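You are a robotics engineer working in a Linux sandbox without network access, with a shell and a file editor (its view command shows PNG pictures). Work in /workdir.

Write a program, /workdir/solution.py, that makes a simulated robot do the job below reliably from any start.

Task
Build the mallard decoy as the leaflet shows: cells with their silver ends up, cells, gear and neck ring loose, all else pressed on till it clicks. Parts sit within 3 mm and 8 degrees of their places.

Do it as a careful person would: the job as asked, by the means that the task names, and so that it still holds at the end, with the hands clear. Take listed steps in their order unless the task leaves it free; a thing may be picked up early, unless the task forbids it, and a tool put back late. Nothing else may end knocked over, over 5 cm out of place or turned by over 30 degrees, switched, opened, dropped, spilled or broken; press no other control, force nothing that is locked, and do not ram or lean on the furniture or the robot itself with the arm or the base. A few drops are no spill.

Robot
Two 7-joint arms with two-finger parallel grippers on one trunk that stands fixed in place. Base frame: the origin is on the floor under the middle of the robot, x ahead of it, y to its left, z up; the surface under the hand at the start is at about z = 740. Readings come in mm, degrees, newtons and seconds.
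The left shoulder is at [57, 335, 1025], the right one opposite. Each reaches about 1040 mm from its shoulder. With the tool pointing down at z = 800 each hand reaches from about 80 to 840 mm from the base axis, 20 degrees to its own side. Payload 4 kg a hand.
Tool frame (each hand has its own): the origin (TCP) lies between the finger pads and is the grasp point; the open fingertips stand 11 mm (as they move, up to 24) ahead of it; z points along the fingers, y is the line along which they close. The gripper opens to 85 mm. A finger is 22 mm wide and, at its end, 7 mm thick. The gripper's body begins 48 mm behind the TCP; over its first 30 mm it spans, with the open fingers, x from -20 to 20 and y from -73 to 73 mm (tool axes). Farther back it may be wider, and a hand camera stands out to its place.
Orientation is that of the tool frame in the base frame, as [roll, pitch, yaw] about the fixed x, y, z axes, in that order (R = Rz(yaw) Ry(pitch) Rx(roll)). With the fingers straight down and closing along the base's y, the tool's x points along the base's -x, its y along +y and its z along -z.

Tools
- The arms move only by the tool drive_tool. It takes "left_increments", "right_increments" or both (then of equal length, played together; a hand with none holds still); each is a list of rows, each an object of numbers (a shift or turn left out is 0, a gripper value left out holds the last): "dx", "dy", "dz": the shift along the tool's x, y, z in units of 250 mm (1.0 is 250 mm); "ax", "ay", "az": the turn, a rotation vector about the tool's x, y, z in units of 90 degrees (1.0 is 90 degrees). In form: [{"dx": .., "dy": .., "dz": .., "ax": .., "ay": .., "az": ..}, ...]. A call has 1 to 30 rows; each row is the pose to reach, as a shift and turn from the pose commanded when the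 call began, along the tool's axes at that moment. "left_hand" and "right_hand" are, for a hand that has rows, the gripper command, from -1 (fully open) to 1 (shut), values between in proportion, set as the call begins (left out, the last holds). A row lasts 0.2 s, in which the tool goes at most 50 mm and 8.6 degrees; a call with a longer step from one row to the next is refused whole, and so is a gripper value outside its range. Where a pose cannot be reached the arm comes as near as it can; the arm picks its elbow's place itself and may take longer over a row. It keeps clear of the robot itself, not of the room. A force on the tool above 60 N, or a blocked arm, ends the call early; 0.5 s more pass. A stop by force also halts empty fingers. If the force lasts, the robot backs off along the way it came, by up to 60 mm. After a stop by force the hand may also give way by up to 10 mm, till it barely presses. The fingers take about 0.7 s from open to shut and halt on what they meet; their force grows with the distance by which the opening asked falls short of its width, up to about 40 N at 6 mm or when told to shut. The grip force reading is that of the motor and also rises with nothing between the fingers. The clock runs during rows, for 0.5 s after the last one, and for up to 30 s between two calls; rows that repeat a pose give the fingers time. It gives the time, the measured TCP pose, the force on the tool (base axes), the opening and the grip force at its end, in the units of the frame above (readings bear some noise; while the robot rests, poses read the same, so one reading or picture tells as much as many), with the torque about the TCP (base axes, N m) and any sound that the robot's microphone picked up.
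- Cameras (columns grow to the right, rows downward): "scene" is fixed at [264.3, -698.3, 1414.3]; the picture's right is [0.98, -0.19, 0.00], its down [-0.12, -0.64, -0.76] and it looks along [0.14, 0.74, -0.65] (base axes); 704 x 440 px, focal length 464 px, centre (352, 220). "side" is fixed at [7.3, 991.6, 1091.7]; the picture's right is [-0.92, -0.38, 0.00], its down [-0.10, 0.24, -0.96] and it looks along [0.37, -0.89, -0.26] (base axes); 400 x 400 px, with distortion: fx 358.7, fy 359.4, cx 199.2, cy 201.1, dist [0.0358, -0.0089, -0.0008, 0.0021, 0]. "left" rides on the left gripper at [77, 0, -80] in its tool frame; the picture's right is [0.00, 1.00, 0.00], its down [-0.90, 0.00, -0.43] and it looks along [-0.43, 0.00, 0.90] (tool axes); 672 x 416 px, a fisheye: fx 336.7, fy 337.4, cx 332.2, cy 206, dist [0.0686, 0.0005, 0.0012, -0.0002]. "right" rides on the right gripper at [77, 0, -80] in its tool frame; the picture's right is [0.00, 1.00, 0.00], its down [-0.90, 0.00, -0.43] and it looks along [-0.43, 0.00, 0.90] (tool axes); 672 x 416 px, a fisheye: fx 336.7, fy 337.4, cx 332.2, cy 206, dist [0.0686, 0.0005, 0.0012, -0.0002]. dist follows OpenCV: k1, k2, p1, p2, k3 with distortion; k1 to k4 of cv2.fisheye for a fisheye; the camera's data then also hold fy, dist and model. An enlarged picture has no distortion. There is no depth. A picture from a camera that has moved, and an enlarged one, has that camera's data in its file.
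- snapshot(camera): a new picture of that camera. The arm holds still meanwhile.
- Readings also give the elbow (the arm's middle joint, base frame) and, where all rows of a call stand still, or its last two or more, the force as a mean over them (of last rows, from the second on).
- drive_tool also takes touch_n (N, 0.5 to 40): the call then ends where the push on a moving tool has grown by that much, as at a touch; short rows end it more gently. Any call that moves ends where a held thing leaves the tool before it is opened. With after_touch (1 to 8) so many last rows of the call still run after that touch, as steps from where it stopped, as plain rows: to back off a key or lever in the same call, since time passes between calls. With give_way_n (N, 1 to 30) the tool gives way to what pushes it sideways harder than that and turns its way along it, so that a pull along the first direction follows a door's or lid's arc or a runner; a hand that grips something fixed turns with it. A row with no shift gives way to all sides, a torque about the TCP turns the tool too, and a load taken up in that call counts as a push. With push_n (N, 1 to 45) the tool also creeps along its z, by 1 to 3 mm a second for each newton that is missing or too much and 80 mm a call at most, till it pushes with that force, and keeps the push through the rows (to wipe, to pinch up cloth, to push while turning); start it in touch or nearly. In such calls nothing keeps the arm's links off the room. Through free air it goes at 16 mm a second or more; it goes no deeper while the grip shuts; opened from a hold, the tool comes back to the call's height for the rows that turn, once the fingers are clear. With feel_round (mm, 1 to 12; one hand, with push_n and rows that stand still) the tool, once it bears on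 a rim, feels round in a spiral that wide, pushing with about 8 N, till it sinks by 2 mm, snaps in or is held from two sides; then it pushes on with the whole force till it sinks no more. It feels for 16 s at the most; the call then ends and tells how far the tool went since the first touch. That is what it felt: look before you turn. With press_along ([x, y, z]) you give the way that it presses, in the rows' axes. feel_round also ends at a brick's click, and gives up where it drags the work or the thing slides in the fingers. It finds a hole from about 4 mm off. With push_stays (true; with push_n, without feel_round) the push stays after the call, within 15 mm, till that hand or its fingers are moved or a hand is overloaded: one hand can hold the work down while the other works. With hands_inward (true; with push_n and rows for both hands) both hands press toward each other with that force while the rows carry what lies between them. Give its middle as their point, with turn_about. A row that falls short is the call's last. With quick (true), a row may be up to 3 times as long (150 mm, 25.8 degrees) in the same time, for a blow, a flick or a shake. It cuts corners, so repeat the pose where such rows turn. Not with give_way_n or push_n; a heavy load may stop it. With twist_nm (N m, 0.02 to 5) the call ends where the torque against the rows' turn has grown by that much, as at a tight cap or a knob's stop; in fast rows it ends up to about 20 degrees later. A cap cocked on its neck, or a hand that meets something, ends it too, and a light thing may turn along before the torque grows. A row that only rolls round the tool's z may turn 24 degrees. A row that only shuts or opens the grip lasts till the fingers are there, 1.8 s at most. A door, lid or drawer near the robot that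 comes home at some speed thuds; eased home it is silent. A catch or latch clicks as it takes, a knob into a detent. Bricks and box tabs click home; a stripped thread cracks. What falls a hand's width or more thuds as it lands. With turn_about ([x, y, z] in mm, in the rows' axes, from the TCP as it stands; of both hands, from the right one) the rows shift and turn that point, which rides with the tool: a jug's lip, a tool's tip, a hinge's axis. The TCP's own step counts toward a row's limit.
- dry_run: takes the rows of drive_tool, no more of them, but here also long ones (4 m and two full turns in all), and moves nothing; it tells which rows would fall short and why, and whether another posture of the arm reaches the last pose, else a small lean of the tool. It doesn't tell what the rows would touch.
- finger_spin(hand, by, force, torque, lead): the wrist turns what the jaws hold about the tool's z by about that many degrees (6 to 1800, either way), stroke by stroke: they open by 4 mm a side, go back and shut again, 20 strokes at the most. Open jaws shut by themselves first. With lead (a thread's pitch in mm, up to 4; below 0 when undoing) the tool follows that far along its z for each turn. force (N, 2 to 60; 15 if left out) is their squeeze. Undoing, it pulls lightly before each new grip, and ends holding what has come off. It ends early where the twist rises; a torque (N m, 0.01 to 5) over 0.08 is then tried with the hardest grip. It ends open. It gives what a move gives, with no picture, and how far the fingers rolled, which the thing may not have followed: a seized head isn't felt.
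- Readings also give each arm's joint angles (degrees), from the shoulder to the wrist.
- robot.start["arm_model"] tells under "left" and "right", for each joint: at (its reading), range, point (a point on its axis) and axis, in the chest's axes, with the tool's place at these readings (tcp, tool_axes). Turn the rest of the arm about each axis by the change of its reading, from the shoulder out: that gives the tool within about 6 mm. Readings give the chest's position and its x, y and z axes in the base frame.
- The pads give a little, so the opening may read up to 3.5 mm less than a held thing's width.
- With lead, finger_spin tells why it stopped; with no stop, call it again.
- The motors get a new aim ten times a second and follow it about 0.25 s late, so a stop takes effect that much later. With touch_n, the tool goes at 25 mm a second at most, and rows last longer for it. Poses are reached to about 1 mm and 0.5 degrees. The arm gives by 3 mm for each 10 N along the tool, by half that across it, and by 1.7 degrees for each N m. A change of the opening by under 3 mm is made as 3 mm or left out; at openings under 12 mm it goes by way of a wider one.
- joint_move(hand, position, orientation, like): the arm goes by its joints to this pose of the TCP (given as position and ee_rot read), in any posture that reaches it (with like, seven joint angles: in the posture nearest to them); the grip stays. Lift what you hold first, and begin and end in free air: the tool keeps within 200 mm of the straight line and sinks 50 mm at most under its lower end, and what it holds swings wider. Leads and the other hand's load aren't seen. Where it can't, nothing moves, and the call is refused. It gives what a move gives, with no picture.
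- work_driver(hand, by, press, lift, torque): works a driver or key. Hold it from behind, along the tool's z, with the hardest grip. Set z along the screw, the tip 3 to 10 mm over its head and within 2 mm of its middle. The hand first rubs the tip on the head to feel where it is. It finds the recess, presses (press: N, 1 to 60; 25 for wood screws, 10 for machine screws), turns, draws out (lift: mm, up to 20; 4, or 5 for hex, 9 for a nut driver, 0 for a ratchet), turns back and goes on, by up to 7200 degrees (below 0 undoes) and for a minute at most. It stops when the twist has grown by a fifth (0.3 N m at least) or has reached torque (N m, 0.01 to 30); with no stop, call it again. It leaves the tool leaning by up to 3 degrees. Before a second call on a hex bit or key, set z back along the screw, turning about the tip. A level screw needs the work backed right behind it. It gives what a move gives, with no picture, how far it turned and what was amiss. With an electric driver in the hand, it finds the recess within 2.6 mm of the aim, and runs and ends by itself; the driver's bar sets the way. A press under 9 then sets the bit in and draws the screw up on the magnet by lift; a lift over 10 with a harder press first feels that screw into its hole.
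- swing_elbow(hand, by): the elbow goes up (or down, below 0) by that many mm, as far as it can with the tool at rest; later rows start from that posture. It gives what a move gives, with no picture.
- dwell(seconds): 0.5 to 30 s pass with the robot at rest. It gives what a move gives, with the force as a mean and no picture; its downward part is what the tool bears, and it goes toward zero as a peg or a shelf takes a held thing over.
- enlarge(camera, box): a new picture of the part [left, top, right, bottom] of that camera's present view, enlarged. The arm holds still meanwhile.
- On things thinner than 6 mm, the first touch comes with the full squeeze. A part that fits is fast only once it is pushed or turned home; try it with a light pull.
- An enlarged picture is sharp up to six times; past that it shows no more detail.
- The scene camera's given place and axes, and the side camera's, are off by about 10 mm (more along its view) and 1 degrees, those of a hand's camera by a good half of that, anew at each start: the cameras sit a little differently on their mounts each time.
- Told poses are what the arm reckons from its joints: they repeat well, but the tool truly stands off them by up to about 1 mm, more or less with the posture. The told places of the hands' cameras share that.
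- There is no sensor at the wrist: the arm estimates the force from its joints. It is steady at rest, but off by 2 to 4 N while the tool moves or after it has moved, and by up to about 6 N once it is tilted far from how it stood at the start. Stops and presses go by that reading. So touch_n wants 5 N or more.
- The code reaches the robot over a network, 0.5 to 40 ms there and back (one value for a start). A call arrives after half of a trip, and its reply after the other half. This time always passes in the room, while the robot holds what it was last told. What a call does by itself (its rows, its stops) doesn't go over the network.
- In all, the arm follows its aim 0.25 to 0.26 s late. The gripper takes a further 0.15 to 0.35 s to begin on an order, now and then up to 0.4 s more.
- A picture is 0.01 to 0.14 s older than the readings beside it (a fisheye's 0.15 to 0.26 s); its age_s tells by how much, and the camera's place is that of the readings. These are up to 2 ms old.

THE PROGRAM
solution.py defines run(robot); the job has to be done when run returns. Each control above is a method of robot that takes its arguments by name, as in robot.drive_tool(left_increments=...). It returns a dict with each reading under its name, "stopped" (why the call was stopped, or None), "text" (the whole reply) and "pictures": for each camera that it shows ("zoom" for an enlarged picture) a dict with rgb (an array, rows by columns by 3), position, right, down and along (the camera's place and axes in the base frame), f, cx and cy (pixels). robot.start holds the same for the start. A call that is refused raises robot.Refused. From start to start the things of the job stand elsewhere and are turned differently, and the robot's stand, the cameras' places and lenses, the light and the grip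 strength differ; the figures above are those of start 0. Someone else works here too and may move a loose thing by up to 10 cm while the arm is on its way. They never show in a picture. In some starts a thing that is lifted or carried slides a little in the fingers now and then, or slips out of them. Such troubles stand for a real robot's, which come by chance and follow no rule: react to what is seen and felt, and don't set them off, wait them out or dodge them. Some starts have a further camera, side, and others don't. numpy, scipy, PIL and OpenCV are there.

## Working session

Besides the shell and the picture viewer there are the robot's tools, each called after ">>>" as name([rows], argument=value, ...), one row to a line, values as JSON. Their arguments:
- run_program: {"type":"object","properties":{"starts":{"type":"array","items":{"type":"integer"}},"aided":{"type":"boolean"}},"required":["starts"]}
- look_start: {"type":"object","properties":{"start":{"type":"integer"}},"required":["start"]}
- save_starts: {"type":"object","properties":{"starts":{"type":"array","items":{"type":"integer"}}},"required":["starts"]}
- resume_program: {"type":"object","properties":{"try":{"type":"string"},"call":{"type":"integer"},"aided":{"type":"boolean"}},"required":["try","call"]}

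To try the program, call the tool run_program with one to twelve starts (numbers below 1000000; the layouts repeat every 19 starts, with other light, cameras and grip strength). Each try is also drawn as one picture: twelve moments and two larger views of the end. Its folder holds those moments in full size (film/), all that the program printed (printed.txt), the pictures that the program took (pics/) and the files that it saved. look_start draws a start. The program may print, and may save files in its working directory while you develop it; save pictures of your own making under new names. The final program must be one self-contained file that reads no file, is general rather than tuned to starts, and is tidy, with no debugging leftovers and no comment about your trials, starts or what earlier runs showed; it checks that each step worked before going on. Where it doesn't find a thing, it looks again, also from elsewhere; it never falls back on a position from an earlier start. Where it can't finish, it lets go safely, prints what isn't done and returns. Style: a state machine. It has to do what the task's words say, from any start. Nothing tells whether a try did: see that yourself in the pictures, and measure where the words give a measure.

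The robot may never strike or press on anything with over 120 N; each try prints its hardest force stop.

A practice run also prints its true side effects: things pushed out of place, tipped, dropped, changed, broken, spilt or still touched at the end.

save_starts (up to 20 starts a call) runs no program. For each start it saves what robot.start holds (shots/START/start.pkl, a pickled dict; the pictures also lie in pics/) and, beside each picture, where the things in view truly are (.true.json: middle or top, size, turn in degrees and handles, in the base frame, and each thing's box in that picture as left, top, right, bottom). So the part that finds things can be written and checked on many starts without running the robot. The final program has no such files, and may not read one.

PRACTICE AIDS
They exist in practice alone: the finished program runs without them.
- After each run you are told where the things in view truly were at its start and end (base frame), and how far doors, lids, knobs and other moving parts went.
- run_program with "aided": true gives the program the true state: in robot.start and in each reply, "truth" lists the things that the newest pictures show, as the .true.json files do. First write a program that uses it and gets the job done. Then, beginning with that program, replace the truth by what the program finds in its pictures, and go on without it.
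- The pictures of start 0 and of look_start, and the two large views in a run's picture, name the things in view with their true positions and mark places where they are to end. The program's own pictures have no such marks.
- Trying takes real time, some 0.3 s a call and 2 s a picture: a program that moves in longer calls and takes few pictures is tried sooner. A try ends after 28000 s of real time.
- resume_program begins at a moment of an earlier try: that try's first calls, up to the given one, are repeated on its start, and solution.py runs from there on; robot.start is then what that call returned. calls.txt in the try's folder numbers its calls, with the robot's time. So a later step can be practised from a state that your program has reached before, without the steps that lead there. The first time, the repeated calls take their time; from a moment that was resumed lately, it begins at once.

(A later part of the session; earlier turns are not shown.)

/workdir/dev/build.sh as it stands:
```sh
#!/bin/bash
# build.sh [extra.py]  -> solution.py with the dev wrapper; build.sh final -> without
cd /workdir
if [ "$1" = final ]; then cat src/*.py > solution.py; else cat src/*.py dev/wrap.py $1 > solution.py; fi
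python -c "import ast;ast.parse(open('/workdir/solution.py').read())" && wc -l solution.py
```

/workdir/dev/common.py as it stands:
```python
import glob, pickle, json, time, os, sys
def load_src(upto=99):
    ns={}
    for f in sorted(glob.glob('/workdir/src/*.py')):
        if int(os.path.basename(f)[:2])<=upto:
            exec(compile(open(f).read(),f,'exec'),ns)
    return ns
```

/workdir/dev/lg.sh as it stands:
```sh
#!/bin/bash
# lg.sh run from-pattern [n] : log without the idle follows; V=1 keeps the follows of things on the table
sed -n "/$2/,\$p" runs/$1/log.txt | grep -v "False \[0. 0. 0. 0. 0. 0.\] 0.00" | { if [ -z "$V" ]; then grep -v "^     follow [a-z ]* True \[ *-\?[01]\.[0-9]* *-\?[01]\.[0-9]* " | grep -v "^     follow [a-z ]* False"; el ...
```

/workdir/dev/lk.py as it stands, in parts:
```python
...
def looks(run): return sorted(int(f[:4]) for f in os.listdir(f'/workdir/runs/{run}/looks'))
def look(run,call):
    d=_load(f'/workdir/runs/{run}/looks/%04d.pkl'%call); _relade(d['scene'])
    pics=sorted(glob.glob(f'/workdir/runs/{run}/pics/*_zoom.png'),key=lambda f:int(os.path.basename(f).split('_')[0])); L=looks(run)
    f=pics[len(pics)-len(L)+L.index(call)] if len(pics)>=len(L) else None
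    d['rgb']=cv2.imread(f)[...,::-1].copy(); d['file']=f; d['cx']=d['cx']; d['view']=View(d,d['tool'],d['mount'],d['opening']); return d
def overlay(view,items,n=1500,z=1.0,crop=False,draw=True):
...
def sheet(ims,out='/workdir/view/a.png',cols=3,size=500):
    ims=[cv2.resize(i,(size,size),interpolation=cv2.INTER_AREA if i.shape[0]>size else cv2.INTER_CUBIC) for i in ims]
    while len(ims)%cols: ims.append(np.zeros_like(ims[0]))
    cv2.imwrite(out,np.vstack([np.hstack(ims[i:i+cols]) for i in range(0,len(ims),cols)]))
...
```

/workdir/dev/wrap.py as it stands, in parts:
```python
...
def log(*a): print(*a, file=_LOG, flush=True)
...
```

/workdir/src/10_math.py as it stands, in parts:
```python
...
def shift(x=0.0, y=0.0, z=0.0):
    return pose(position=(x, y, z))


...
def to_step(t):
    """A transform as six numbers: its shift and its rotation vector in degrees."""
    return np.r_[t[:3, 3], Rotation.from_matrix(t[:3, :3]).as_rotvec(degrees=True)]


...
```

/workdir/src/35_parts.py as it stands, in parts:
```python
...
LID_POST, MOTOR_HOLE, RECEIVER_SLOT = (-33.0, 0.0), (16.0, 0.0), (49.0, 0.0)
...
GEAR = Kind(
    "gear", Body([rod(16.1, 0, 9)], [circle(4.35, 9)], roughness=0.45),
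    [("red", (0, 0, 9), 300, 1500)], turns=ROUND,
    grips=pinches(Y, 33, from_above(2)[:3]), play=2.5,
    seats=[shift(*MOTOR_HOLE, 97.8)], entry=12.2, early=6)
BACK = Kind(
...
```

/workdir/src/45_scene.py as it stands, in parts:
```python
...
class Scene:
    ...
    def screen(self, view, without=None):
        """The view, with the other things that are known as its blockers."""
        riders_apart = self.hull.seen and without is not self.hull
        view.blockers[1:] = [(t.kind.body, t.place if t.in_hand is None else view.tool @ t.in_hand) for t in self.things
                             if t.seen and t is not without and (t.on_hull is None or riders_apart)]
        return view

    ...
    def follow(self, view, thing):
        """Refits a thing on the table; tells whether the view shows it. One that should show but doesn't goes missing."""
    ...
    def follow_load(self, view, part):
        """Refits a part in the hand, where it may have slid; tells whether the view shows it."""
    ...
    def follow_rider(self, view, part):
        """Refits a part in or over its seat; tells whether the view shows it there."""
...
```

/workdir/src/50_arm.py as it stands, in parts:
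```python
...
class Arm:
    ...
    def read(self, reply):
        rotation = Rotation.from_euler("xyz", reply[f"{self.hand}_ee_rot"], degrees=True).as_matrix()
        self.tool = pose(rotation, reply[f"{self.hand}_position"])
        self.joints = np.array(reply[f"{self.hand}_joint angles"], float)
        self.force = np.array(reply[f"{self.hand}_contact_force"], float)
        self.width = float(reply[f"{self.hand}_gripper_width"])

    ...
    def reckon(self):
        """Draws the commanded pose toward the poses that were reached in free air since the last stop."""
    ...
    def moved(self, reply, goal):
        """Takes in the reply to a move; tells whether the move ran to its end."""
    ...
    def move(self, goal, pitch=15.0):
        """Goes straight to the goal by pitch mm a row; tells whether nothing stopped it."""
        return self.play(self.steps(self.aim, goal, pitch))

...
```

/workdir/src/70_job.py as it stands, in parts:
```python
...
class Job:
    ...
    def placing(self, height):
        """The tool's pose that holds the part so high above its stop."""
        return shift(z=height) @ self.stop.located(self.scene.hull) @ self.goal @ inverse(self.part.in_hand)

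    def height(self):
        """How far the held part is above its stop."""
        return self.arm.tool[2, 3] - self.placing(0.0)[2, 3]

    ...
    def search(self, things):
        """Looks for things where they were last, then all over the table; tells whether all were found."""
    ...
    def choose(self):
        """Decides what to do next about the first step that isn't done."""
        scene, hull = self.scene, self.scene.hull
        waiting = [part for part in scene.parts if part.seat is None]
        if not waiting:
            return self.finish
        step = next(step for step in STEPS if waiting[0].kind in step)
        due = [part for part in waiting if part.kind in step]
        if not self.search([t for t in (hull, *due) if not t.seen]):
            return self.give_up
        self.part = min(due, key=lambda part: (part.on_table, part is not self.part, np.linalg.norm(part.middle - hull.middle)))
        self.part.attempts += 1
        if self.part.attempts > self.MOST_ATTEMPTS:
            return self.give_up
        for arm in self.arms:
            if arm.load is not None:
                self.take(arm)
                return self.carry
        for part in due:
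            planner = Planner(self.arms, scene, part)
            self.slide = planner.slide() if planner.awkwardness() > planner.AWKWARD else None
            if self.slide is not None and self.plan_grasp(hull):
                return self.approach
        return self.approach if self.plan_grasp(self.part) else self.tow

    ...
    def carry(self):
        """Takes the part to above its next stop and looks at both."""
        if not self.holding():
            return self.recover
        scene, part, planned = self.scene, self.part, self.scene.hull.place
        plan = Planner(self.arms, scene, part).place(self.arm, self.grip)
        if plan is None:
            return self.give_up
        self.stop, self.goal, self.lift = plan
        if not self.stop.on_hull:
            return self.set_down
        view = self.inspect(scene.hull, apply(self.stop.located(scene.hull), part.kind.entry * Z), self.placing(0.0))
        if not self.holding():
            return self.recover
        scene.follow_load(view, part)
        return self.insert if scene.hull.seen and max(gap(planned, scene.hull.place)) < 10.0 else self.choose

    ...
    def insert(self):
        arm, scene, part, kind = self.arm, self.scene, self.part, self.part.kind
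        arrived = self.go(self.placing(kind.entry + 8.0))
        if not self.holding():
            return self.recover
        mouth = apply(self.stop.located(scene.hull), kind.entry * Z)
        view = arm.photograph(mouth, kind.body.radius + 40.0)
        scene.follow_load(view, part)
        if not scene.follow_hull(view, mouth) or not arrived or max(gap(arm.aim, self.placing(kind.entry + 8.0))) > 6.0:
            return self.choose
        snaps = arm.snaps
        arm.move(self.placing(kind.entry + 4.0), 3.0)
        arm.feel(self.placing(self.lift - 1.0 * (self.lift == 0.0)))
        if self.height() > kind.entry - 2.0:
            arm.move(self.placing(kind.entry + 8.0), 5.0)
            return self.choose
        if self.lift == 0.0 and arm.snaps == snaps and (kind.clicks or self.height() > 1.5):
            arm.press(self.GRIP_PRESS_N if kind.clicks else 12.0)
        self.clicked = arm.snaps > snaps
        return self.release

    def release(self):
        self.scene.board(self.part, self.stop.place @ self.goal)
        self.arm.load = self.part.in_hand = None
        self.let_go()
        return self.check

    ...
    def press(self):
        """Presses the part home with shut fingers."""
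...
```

>>> resume_program(try="017_start5", call=332, aided=true)

```text
start 5: the program ran to its end; ended at 883 s after 272 calls; force stops 0; side effects: none; picture: runs/018_start5/film.png
truly, at the start (base frame, mm): decoy hull middle [590.0, 77.0, 802.0], turned 136.0 degrees; orange cell middle [438.0, 293.0, 765.0], turned -115.0 degrees; orange cell middle [480.0, 322.0, 765.0], turned -94.0 degrees; orange cell middle [338.0, 433.0, 765.0], turned 81.0 degrees; orange cell middle [422.0, 408.0, 765.0], turned 139.0 degrees; red drive gear middle [394.0, 127.0, 744.0], turned -107.0 degrees; white neck ring middle [465.0, -243.0, 744.0], turned 165.0 degrees; yellow cell lid middle [586.0, 509.0, 746.0], turned 4.0 degrees; wing motor middle [327.0, 346.0, 753.0], turned 81.0 degrees; blue receiver middle [748.0, 311.0, 748.0], turned -108.0 degrees; decoy back middle [605.0, 340.0, 776.0], turned -90.0 degrees; green drake head middle [620.0, -149.0, 757.0], turned 25.0 degrees; decoy tail middle [505.0, -413.0, 755.0], turned -14.0 degrees; left decoy wing middle [667.0, -302.0, 750.0], turned -89.0 degrees; right decoy wing middle [443.0, -158.0, 750.0], turned -82.0 degrees; drilled block middle [385.0, 290.0, 751.0], turned -90.0 degrees
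truly, at the end (base frame, mm): decoy hull middle [591.0, 77.0, 802.0], turned 136.0 degrees; orange cell middle [635.0, 55.0, 826.0], turned 95.0 degrees; orange cell middle [617.0, 73.0, 826.0], turned 125.0 degrees; orange cell middle [594.0, 51.0, 826.0], turned 118.0 degrees; red drive gear middle [580.0, 87.0, 844.0], turned 30.0 degrees; white neck ring middle [513.0, 153.0, 845.0], turned -89.0 degrees; yellow cell lid middle [615.0, 53.0, 849.0], turned 136.0 degrees; wing motor middle [580.0, 87.0, 826.0], turned 129.0 degrees; blue receiver middle [556.0, 110.0, 821.0], turned 136.0 degrees; decoy back middle [597.0, 71.0, 862.0], turned 136.0 degrees; green drake head middle [499.0, 166.0, 882.0], turned 136.0 degrees; decoy tail middle [693.0, -23.0, 840.0], turned 135.0 degrees; left decoy wing middle [499.0, -29.0, 832.0], turned 136.0 degrees; right decoy wing middle [694.0, 171.0, 832.0], turned 136.0 degrees; drilled block middle [385.0, 290.0, 751.0], turned -90.0 degrees
done 14 attempts [1, 1, 1, 1, 1, 1, 1, 2, 1, 1, 2, 2, 1, 1] clock 883 real 608 cpu 26
```

```bash
cd /workdir && cp -r src /tmp/src_018 && dev/lg.sh 018_start5 "resumed" 500 | grep -v " look r\|^ [0-9]* d . n[0-9]* \(T \)\?\[[^]]*\] F \[ *-\?[0-3]\.[0-9]* *-\?[0-3]\.[0-9]* *-\?[0-3]\.[0-9]* *\] w [0-9.]* $" | cut -c1-130
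```

```text
resumed 0332_026_check.pkl
CHECK motor call 332 clock 508 real 125 cpu 0 
 follow_rider motor True [ 0.24 0.77 -3.97 -1.08 1.01 -0.19] 0.78/0.65/163 0.84/0.64/163
CHOOSE motor call 335 clock 511 real 128 cpu 1 
APPROACH gear call 335 clock 511 real 129 cpu 1 left w33 lean 0
GRASP gear call 338 clock 514 real 132 cpu 1 
CARRY gear call 345 clock 523 real 141 cpu 1 
 follow_load gear True [-1.82 -0.29 -0.3 0.29 -1.03 0. ] 0.64/0.77/99 0.65/0.76/98 0.63/0.78/102
INSERT gear call 348 clock 529 real 150 cpu 2 lift 0.0
 felt: height 19.8 off [0. 0.13]
 follow_load gear True [ 0.01 -0.02 -0.31 -0.03 -0.15 -0.02] 0.65/0.77/99 0.65/0.77/100 0.66/0.76/95
 follow_hull hull True [ 0.16 -0.14 -0.04 -0. -0. -0.07] 0.77/0.21/511
 354 d l n6 T [581.7 87.1 871.5] F [-2.9 0.1 0.6] w 31.7 TOUCH 5
 felt: height 9.4 off [-0.39 0.83]
 355 d l n2 [581.7 87. 871.5] F [-4.8 2.5 6.9] w 31.7 
 356 d l n2 [581.6 87.1 871.4] F [-5.3 1.8 12.4] w 31.7 
 357 d l n2 [581.5 87.2 871.3] F [-5.9 2.1 14. ] w 31.7 
 pressed None height 8.7
RELEASE gear call 358 clock 539 real 165 cpu 3 
CHECK gear call 360 clock 542 real 168 cpu 3 
 follow_rider gear True [-0.58 0.02 7.76 0.27 -0.23 -0.07] 0.47/1.00/143 0.47/1.00/143
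CHOOSE gear call 363 clock 545 real 171 cpu 3 
APPROACH gear call 363 clock 545 real 171 cpu 3 left w33 lean 0
GRASP gear call 366 clock 548 real 175 cpu 4 
CARRY gear call 371 clock 556 real 183 cpu 4 
 follow_load gear True [ -0.51 -0.33 -1.52 0.01 -16.07 -0.06] 0.48/0.77/101 0.63/0.82/110 0.63/0.81/108
INSERT gear call 374 clock 559 real 188 cpu 5 lift 0.0
 felt: height 20.1 off [ 0.13 -0.43]
 follow_load gear True [ 0.31 -0.24 0.08 0.2 0.19 -0.06] 0.69/0.81/109 0.69/0.82/109 0.66/0.83/112
 follow_hull hull True [ 0.33 -0.18 -0.21 -0. 0. -0.08] 0.85/0.22/496
 380 d l n6 T [576.5 91.2 863.2] F [-0.8 -0.4 1.7] w 31.9 TOUCH 6
 felt: height 2.7 off [ 0.26 -0.33]
 381 d l n2 [576.6 91.2 863.1] F [-2.8 0.3 7.3] w 31.9 
 382 d l n2 [576.5 91. 862.5] F [-3.2 0.6 12.2] w 31.9 
 383 d l n2 [576.5 90.9 861.9] F [-3.9 1.1 14.7] w 31.7 
 pressed None height 1.6
RELEASE gear call 384 clock 570 real 207 cpu 5 
CHECK gear call 386 clock 572 real 209 cpu 5 
 follow_rider gear True [ 0.3 -0.08 1.64 -0.1 0.01 -0.39] 0.61/1.00/143 0.61/1.00/143
CHOOSE gear call 389 clock 575 real 213 cpu 6 
APPROACH back call 389 clock 575 real 213 cpu 6 left w12 lean 0
GRASP back call 392 clock 580 real 218 cpu 6 
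CARRY back call 399 clock 588 real 226 cpu 6 
 follow_load back True [ 0.67 0.15 -0.2 -0.22 0.06 -0.25] 0.67/0.46/257 0.62/0.45/253 0.65/0.46/254
INSERT back call 402 clock 594 real 234 cpu 7 lift 0.0
 MISS [-1.07 -0.1 0.89]
 felt: height 14.7 off [-0.17 -0.1 ]
 follow_load back True [ 0.2 -0.35 -0.25 0.29 0.05 -0.08] 0.62/0.72/398 0.58/0.70/384 0.55/0.71/399
 follow_hull hull True [-0. -0.12 -0.09 -0.01 -0.01 -0.04] 0.79/0.30/649
 felt: height 1.5 off [ 0.54 -0.85]
 409 d l n2 [597.4 70.8 906.7] F [-1. -0.9 8.3] w 12.1 
 410 d l n2 [597.5 70.6 906.6] F [-2.3 -0.1 14.1] w 12.1 
 411 d l n2 [597.5 70.5 906.4] F [-3.2 -0.7 18.9] w 12.1 
 412 d l n2 [597.5 70.6 905.4] F [-3.1 0.9 23.4] w 12.1 ['heard: snap']
 pressed None height 0.2
RELEASE back call 413 clock 606 real 254 cpu 8 
CHECK back call 415 clock 609 real 257 cpu 8 
 follow_rider back True [-0.84 0.06 1.16 -0.01 -0.12 -0.06] 0.81/0.75/421 0.80/0.75/428 0.80/0.75/426 0.82/0.89/500
CHOOSE back call 418 clock 611 real 260 cpu 8 
APPROACH neck ring call 419 clock 615 real 263 cpu 8 right w37 lean 0
GRASP neck ring call 422 clock 618 real 266 cpu 9 
CARRY neck ring call 429 clock 628 real 274 cpu 9 
 follow_load neck ring True [-0.81 0.32 -0.59 -0.28 -2.74 0.02] 0.65/0.80/221 0.66/0.80/220 0.62/0.80/229
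INSERT neck ring call 432 clock 633 real 281 cpu 10 lift 0.0
 felt: height 31.6 off [-0.16 -0.57]
 follow_load neck ring True [ 0.31 0.03 -0.35 0.07 0.16 0.06] 0.71/0.80/222 0.71/0.80/222 0.72/0.80/214
 follow_hull hull True [ 0.08 -0.02 -0.08 0.01 0. -0.05] 0.83/0.45/504
 felt: height 0.2 off [ 0.48 -0.26]
RELEASE neck ring call 438 clock 641 real 290 cpu 10 
CHECK neck ring call 440 clock 643 real 294 cpu 10 
 follow_rider neck ring True [ 0.27 -0.11 0.81 -0.34 0.16 -0.21] 0.83/0.92/278 0.83/0.92/277
CHOOSE neck ring call 443 clock 646 real 297 cpu 10 
APPROACH head call 443 clock 646 real 298 cpu 11 right w36 lean 26
GRASP head call 446 clock 654 real 304 cpu 12 
CARRY head call 453 clock 663 real 311 cpu 12 
SET_DOWN head call 453 clock 663 real 312 cpu 13 lift 8.6
 felt: height 32.7 off [-0.42 -0.85]
 MISS [-0.42 -0.85 -0.91]
 follow_load head True [ 0.76 0.12 -1.01 1.04 -1.48 2.22] 0.80/1.00/317 0.82/1.00/318 0.65/1.00/310
 felt: height 10.1 off [ 0.28 -0.71]
CHOOSE head call 461 clock 679 real 331 cpu 13 
APPROACH head call 463 clock 687 real 337 cpu 14 left w43 lean 0
 MISS [-0.38 1.75 0.71]
 follow head True [ 4.24 4.8 -1.28 0. 0. -2.48] 0.80/1.00/268
GRASP head call 466 clock 691 real 341 cpu 14 
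CARRY head call 473 clock 701 real 349 cpu 14 
 follow_load head True [-0.29 -0.38 -0.27 0.07 -0.56 -0.27] 0.70/0.95/258 0.70/0.95/255 0.56/0.94/264
INSERT head call 476 clock 705 real 353 cpu 15 lift 0.0
 felt: height 22.7 off [0.12 0.27]
 follow_load head True [ 0.17 0.07 -0.14 -0.1 0.12 -0.15] 0.71/0.95/257 0.70/0.96/258 0.69/0.96/262
 follow_hull hull True [ 0.12 0.17 -0. 0. -0. -0.03] 0.78/0.18/365
 482 d l n7 T [511.3 155.1 908.5] F [ 0.4 -0.2 -0.6] w 42.9 TOUCH 6
 felt: height 9.3 off [ 0.41 -0.49]
 483 d l n2 [511.3 155.1 908.5] F [-1.2 0.6 5.5] w 42.9 
 484 d l n2 [510.9 155.6 905.7] F [-2. -0.3 7. ] w 42.9 
 485 d l n2 [510.8 155.4 904.8] F [-2.2 0.8 12.9] w 42.9 
 486 d l n2 [510.6 155.4 904. ] F [-2.3 1.6 18.9] w 42.9 
 487 d l n2 [510.7 155.1 901.9] F [-3.3 1.7 21.5] w 42.9 
 488 d l n2 [510.8 155.3 899.1] F [-2.4 1.4 22.6] w 42.9 ['heard: snap']
 pressed None height -0.1
RELEASE head call 489 clock 718 real 380 cpu 16 
CHECK head call 491 clock 721 real 383 cpu 16 
 MISS [0.33 0.9 0.97]
 follow_rider head True [ 0.21 0.12 -0.68 -0.16 -0.12 -0.08] 0.75/1.00/259 0.75/1.00/259 0.75/1.00/259 0.74/1.00/261
CHOOSE head call 494 clock 723 real 386 cpu 16 
 MISS [1.2 0.6 0.4]
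APPROACH tail call 495 clock 726 real 389 cpu 17 right w34 lean 15
GRASP tail call 498 clock 730 real 393 cpu 17 
CARRY tail call 505 clock 739 real 401 cpu 17 
 MISS [ 1.5 -0.99 0.46]
 follow_load tail True [-0.48 0.37 0.06 -0.15 0.18 0.36] 0.83/0.82/227 0.83/0.82/227 0.80/0.80/229
INSERT tail call 508 clock 745 real 413 cpu 18 lift 0.0
 felt: height 19.4 off [-0.06 -0.28]
 follow_load tail True [-0.05 0.03 0.06 0.12 0.02 0.04] 0.74/0.82/227 0.74/0.82/228 0.38/0.79/233
 follow_hull hull True [0. 0. 0. 0. 0. 0.] 0.00/0.00/0
 514 d r n6 T [673.8 -3.8 855.3] F [-0.3 -1.6 1.5] w 34.1 TOUCH 6
 felt: height 0.7 off [ 0.26 -0.07]
 515 d r n2 [674.2 -3.7 855.2] F [-1.6 -2.4 6.1] w 34.1 
 516 d r n2 [674.1 -3.7 855.2] F [-0.7 -2.1 10.4] w 34.1 
 517 d r n2 [674.1 -3.8 855.1] F [-2.4 -2.9 15.3] w 34.1 
 518 d r n2 [674.1 -3.8 855.1] F [-4.3 -3.9 20.1] w 34.1 
 519 d r n2 [674. -3.9 855. ] F [-3.7 -4. 24.2] w 34.1 
 520 d r n2 [673.9 -4. 855. ] F [-3.4 -3.3 26.3] w 34.1 
 521 d r n2 [673.8 -4.1 854.9] F [-1. -1.9 27.8] w 34.1 
 pressed None height 0.7
RELEASE tail call 522 clock 761 real 450 cpu 18 
CHECK tail call 524 clock 764 real 453 cpu 18 
 MISS [-0.04 -0.48 -1.42]
 follow_rider tail True [-0.67 -0.23 -0.31 0.08 -0.79 0.08] 0.71/1.00/296 0.71/1.00/295 0.70/1.00/294 0.75/1.00/294
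PRESS tail call 527 clock 767 real 456 cpu 19 
 MISS [-0.9 1. -0.2]
 531 d l n8 T [672.6 -6.7 872.4] F [-1.5 -1.4 0.6] w 0.0 TOUCH 6
 532 d l n2 [672.7 -6.8 872.3] F [-2.4 -0.6 4.7] w 0.0 
 533 d l n2 [672.7 -6.7 872.2] F [-4.1 -0.5 9.7] w 0.0 
 534 d l n2 [672.4 -6.7 872.1] F [-3.6 0.3 14. ] w 0.0 
 535 d l n2 [672. -6.7 871.6] F [-5.8 0.6 18.2] w 0.0 
 536 d l n2 [672. -6.5 871.5] F [-5.5 0.7 21.8] w 0.0 
 537 d l n2 [671.9 -6.4 871.5] F [-5. 0.5 26.2] w 0.0 
 538 d l n2 [672.4 -6.1 871.2] F [-3.3 0.4 30.1] w 0.0 ['heard: snap']
 pressed None 
CHECK tail call 540 clock 790 real 489 cpu 19 
 follow_rider tail True [-1.08 -0.1 -0.47 -0.11 -0.68 0.36] 0.85/0.98/258 0.85/0.91/245 0.85/0.98/257 0.86/0.91/242
CHOOSE tail call 543 clock 792 real 492 cpu 20 
APPROACH right wing call 543 clock 792 real 493 cpu 21 left w24 lean 0
 MISS [ 0.23 1.5 -0.12]
GRASP right wing call 547 clock 801 real 500 cpu 21 
CARRY right wing call 554 clock 810 real 508 cpu 21 
 follow_load right wing True [-0.3 -0.24 0.21 0.16 -0.2 0.32] 0.88/0.29/157 0.81/0.28/150 0.87/0.29/161
INSERT right wing call 557 clock 817 real 517 cpu 22 lift 0.0
 felt: height 19.9 off [-0.17 -0.5 ]
 follow_load right wing True [-0.09 -0.08 0.13 -0.02 -0.02 -0.07] 0.80/0.29/157 0.69/0.29/163 0.72/0.29/151
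 follow_hull hull True [-0.07 -0.02 -0.02 0. 0. -0.04] 0.71/0.20/169
 felt: height 0.8 off [ 0.39 -0.15]
 564 d l n2 [648.6 128.4 850.3] F [-1.4 0.6 8.3] w 24.0 
 565 d l n2 [648.7 128.4 850.2] F [-3.5 1.6 14. ] w 24.0 
 566 d l n2 [648.7 128.4 850.1] F [-3.7 1.7 19.2] w 24.0 
 567 d l n2 [648.3 128.5 849.2] F [-4.7 2.4 22.3] w 24.0 ['heard: snap']
 pressed None height -0.3
RELEASE right wing call 568 clock 831 real 542 cpu 23 
CHECK right wing call 570 clock 834 real 545 cpu 23 
 follow_rider right wing True [ 0.07 0.61 1.92 0.27 -0.25 0.19] 0.78/1.00/648 0.78/1.00/648 0.80/1.00/627 0.80/1.00/638
CHOOSE right wing call 573 clock 837 real 548 cpu 23 
APPROACH left wing call 574 clock 842 real 552 cpu 24 right w24 lean 15
GRASP left wing call 577 clock 845 real 556 cpu 24 
CARRY left wing call 584 clock 855 real 564 cpu 24 
 follow_load left wing True [ 0.25 0.18 -0.16 -0.14 0.08 0.29] 0.83/0.17/129 0.81/0.17/128 0.68/0.17/135
INSERT left wing call 587 clock 861 real 573 cpu 25 lift 0.0
 felt: height 20.1 off [ 0.27 -0.27]
 follow_load left wing True [-0.09 0.2 0.1 -0.49 0.61 -0.1 ] 0.82/0.64/472 0.42/0.73/523 0.80/0.64/504
 follow_hull hull True [-0.41 -0.25 -0.08 -0.01 -0.01 0.09] 0.84/0.59/719
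 593 d r n6 T [538.3 16.8 852.6] F [-1.1 -0.1 5.1] w 24.0 
 felt: height 1.6 off [ 0.25 -0.16]
 594 d r n2 [538.4 16.8 852.4] F [-2.8 -1.6 10.2] w 24.0 
 595 d r n2 [538.3 16.6 852.1] F [-3.2 -2.3 15.9] w 24.0 
 596 d r n2 [538.2 17. 851. ] F [-5.5 -4. 22.1] w 24.0 ['heard: snap']
 pressed None height 0.0
RELEASE left wing call 597 clock 873 real 597 cpu 26 
CHECK left wing call 599 clock 876 real 601 cpu 26 
 follow_rider left wing True [-0.11 0.29 0.83 0.24 0.07 -0.51] 0.77/1.00/635 0.78/1.00/630 0.77/1.00/640 0.78/1.00/630
CHOOSE left wing call 602 clock 878 real 604 cpu 26 
FINISH left wing call 602 clock 878 real 604 cpu 26 
```

View /workdir/runs/018_start5/film.png

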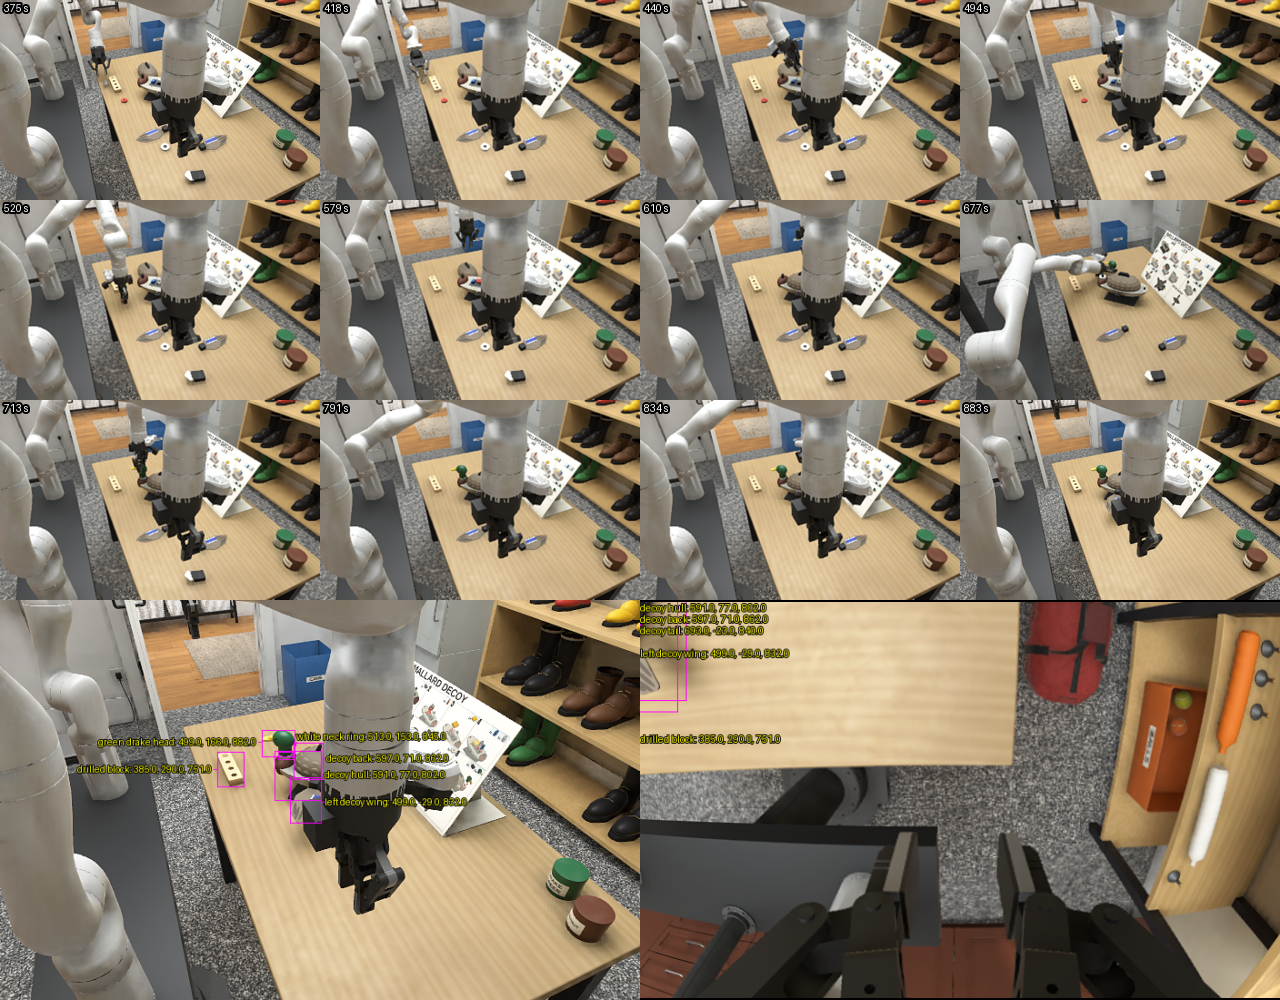

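```bash
cd /workdir
grep -n "gear" runs/018_start5/log.txt | sed -n 1,14p | cut -c1-150; cat > dev/t12.py <<'E'
import sys; sys.path.insert(0,'/workdir/dev')
from lk import *
ims=[]
for c in (338,342,348,352,363,378):
    if c not in looks('018_start5'): print('no',c); continue
    d=look('018_start5',c); v,sc=d['view'],d['scene']; part=[p for p in sc.parts if p.kind is GEAR][0]
    if part.in_hand is not None: sc.follow_load(v,part); p=v.tool@part.in_hand; print(c,to_step(part.in_hand))
    elif part.on_table: sc.follow(v,part); p=part.place; print(c,to_step(p))
    else: sc.follow_rider(v,part); p=part.place
    sc.screen(v,part); ims.append(overlay(v,[(GEAR.body,p)],n=400,z=3,crop=True))
sheet(ims,cols=3,size=450)
E
python dev/t12.py; ls runs/018_start5/looks | head -14 | tr '\n' ' '
```

```text
8:APPROACH gear call 335 clock 511 real 129 cpu 1 left w33 lean 0
11:     follow gear True [-0.41 -0.91  0.69 -0.    0.   -0.26] 0.59/1.00/134
12:GRASP gear call 338 clock 514 real 132 cpu 1 
16:     follow gear True [-0.12 -0.4  -0.57  0.   -0.   -0.28] 0.71/1.00/130
20:CARRY gear call 345 clock 523 real 141 cpu 1 
26:     follow_load gear True [-1.82 -0.29 -0.3   0.29 -1.03  0.  ] 0.64/0.77/99 0.65/0.76/98 0.63/0.78/102
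27:INSERT gear call 348 clock 529 real 150 cpu 2 lift 0.0
32:     follow_load gear True [ 0.01 -0.02 -0.31 -0.03 -0.15 -0.02] 0.65/0.77/99 0.65/0.77/100 0.66/0.76/95
42:RELEASE gear call 358 clock 539 real 165 cpu 3 
45:CHECK gear call 360 clock 542 real 168 cpu 3 
49:     follow_rider gear True [-0.58  0.02  7.76  0.27 -0.23 -0.07] 0.47/1.00/143 0.47/1.00/143
50:CHOOSE gear call 363 clock 545 real 171 cpu 3 
51:APPROACH gear call 363 clock 545 real 171 cpu 3 left w33 lean 0
55:GRASP gear call 366 clock 548 real 175 cpu 4 
338 [394.42 127.13 740.61  -0.     0.01  -0.39]
342 [394.3  126.73 740.05   0.     0.    -0.67]
348 [ -2.22  -0.29  24.56  -0.   178.97   0.45]
352 [ -2.21  -0.31  24.24   0.02 178.82   0.41]
378 [ -0.2   -0.57  23.72   0.22 164.12   0.28]
0335.pkl 0338.pkl 0342.pkl 0348.pkl 0352.pkl 0363.pkl 0366.pkl 0374.pkl 0378.pkl 0389.pkl 0392.pkl 0396.pkl 0402.pkl 0406.pkl 
```

View /workdir/view/a.png

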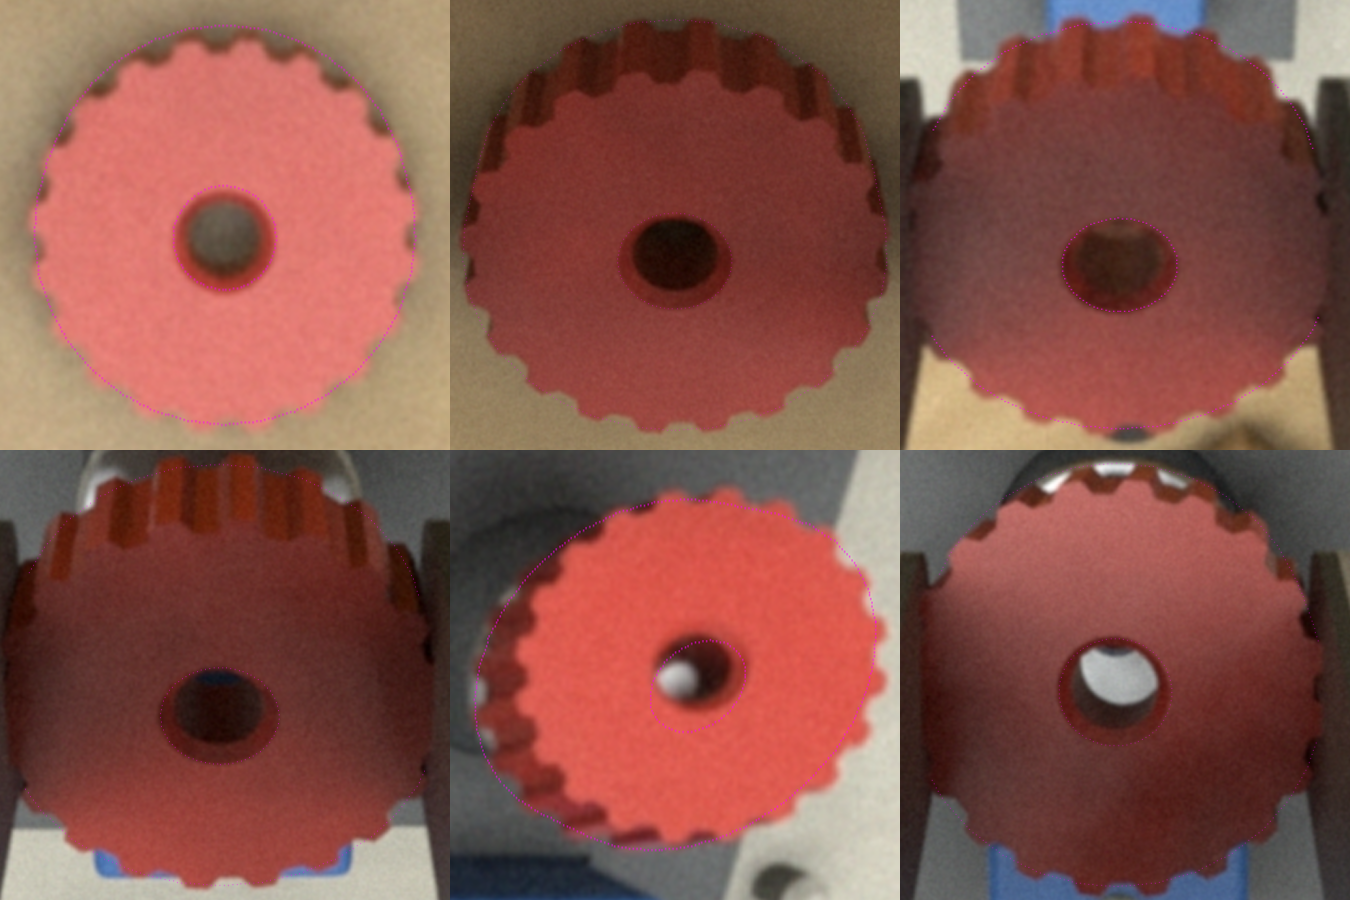

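```bash
cd /workdir && python - <<'E'
p='src/70_job.py'; s=open(p).read()
old=s[s.index("        if self.height() > kind.entry - 2.0:"):s.index("    def release(self):")]
new='''        if self.lift == 0.0 and arm.snaps == snaps and self.height() < kind.entry - 2.0 and (kind.clicks or self.height() > 1.5):
            arm.press(self.GRIP_PRESS_N if kind.clicks else 12.0)
        self.clicked = arm.snaps > snaps
        if self.height() > max(kind.entry - 6.0, self.lift + 2.0, 3.0) and not self.clicked:
            arm.move(self.placing(kind.entry + 8.0), 5.0)
            return self.choose
        return self.release

'''
s=s.replace(old,new)
open(p,'w').write(s)
p='src/35_parts.py'; s=open(p).read()
s=s.replace("seats=[shift(*MOTOR_HOLE, 97.8)], entry=12.2","seats=[shift(*MOTOR_HOLE, 99)], entry=12")
open(p,'w').write(s)
E
cat > dev/x0.py <<'E'
def HOOK(job, state):
    if job.part is not None and job.part.attempts > 8 and job.part.seat is None and state.__name__ == 'choose': return job.give_up
E
cat > dev/sm.sh <<'E'
#!/bin/bash
# sm.sh run : one line per part with its states and notable events
python3 - "$@" <<'P'
import sys,re
for run in sys.argv[1:]:
    print('==',run); cur=None; out=''; F=0
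    for l in open(f'/workdir/runs/{run}/log.txt'):
        m=re.match(r'([A-Z_]+) (.*?) ?call (\d+) clock (\d+)(.*)',l)
        if m:
            st,part,call=m.group(1).lower(),m.group(2),m.group(3)
            if st=='choose': out+=' |'; continue
            if part!=cur or (part=='cell' and st=='approach' and 'check' in out.split('|')[-2]): print(out); out=f'{part}@{call}:'; cur=part
            x=re.search(r'(left|right) w(\d+) lean (\d+)',l); y=re.search(r'lift (\S+)',l)
            out+=' '+({'approach':'A','grasp':'G','carry':'C','insert':'I','release':'R','check':'K','press':'P','set_down':'D'}.get(st,st.upper()+'@'+call))
            if x: out+=f'({x.group(1)[0]}{x.group(2)}/{x.group(3)})'
            if y and float(y.group(1)): out+='^%.0f'%float(y.group(1))
            state=st; continue
        m=re.search(r'F \[ *(\S+) +(\S+) +(\S+) *\]',l)
        if m:
            if 'heard' in l: out+=' %s@%.0fN'%(re.search(r"heard: ([^']*)",l).group(1)[:30],max(F,float(m.group(3))))
            F=float(m.group(3))
            if ' j ' in l[:12]: out+=' J'
            if 'stopped' in l and 'changed by as much' not in l: out+=' !'+l.split()[0]+l[l.index('stopped')+7:][:70].strip()
            elif 'stopped' in l and state not in ('insert','press','set_down','tow'): out+=' !touch'+l.split()[0]
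        m=re.search(r'(felt:|pressed None) height (\S+)',l)
        if m and float(m.group(2))<40 and (m.group(1)!='felt:' or 'T' ): 
            if m.group(1)=='felt:': felt=m.group(2); n=out.rstrip(); out=re.sub(r' h[-\d.]+$','',n)+' h'+felt
            else: out+=' p'+m.group(2)
        m=re.search(r'follow_(load|hull|rider) .* False',l)
        if m: out+=' no-'+m.group(1)
        m=re.search(r'follow_load .* True \[(.*?)\]',l)
        if m:
            v=[abs(float(a)) for a in m.group(1).split()]
            if max(v[:3])>2 or max(v[3:])>4: out+=' slid(%.0f,%.0f)'%(max(v[:3]),max(v[3:]))
        m=re.search(r'follow ([a-z ]*) True \[(.*?)\]',l)
        if m:
            v=[abs(float(a)) for a in m.group(2).split()]
            if max(v[:3])>8: out+=' moved(%s,%.0f)'%(m.group(1),max(v[:3]))
        if 'REFUSED' in l or 'Error' in l: out+=' '+l.strip()[:100]
    print(out)
P
E
chmod +x dev/sm.sh; dev/sm.sh 018_start5; dev/build.sh dev/x0.py
```

```text
== 018_start5

motor@332: K |
gear@335: A(l33/0) G C I h9.4 p8.7 R K | A(l33/0) G C slid(2,16) I h2.7 p1.6 R K |
back@389: A(l12/0) G C I h1.5 snap@23N p0.2 R K |
neck ring@419: A(r37/0) G C I h0.2 R K |
head@443: A(r36/26) G C D^9 h10.1 | A(l43/0) G C I h9.3 snap@23N p-0.1 R K |
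tail@495: A(r34/15) G C I h0.7 p0.7 R K P snap@30N K |
right wing@543: A(l24/0) G C I h0.8 snap@22N p-0.3 R K |
left wing@574: A(r24/15) G C I h1.6 snap@22N p0.0 R K | FINISH@602
1932 solution.py
```

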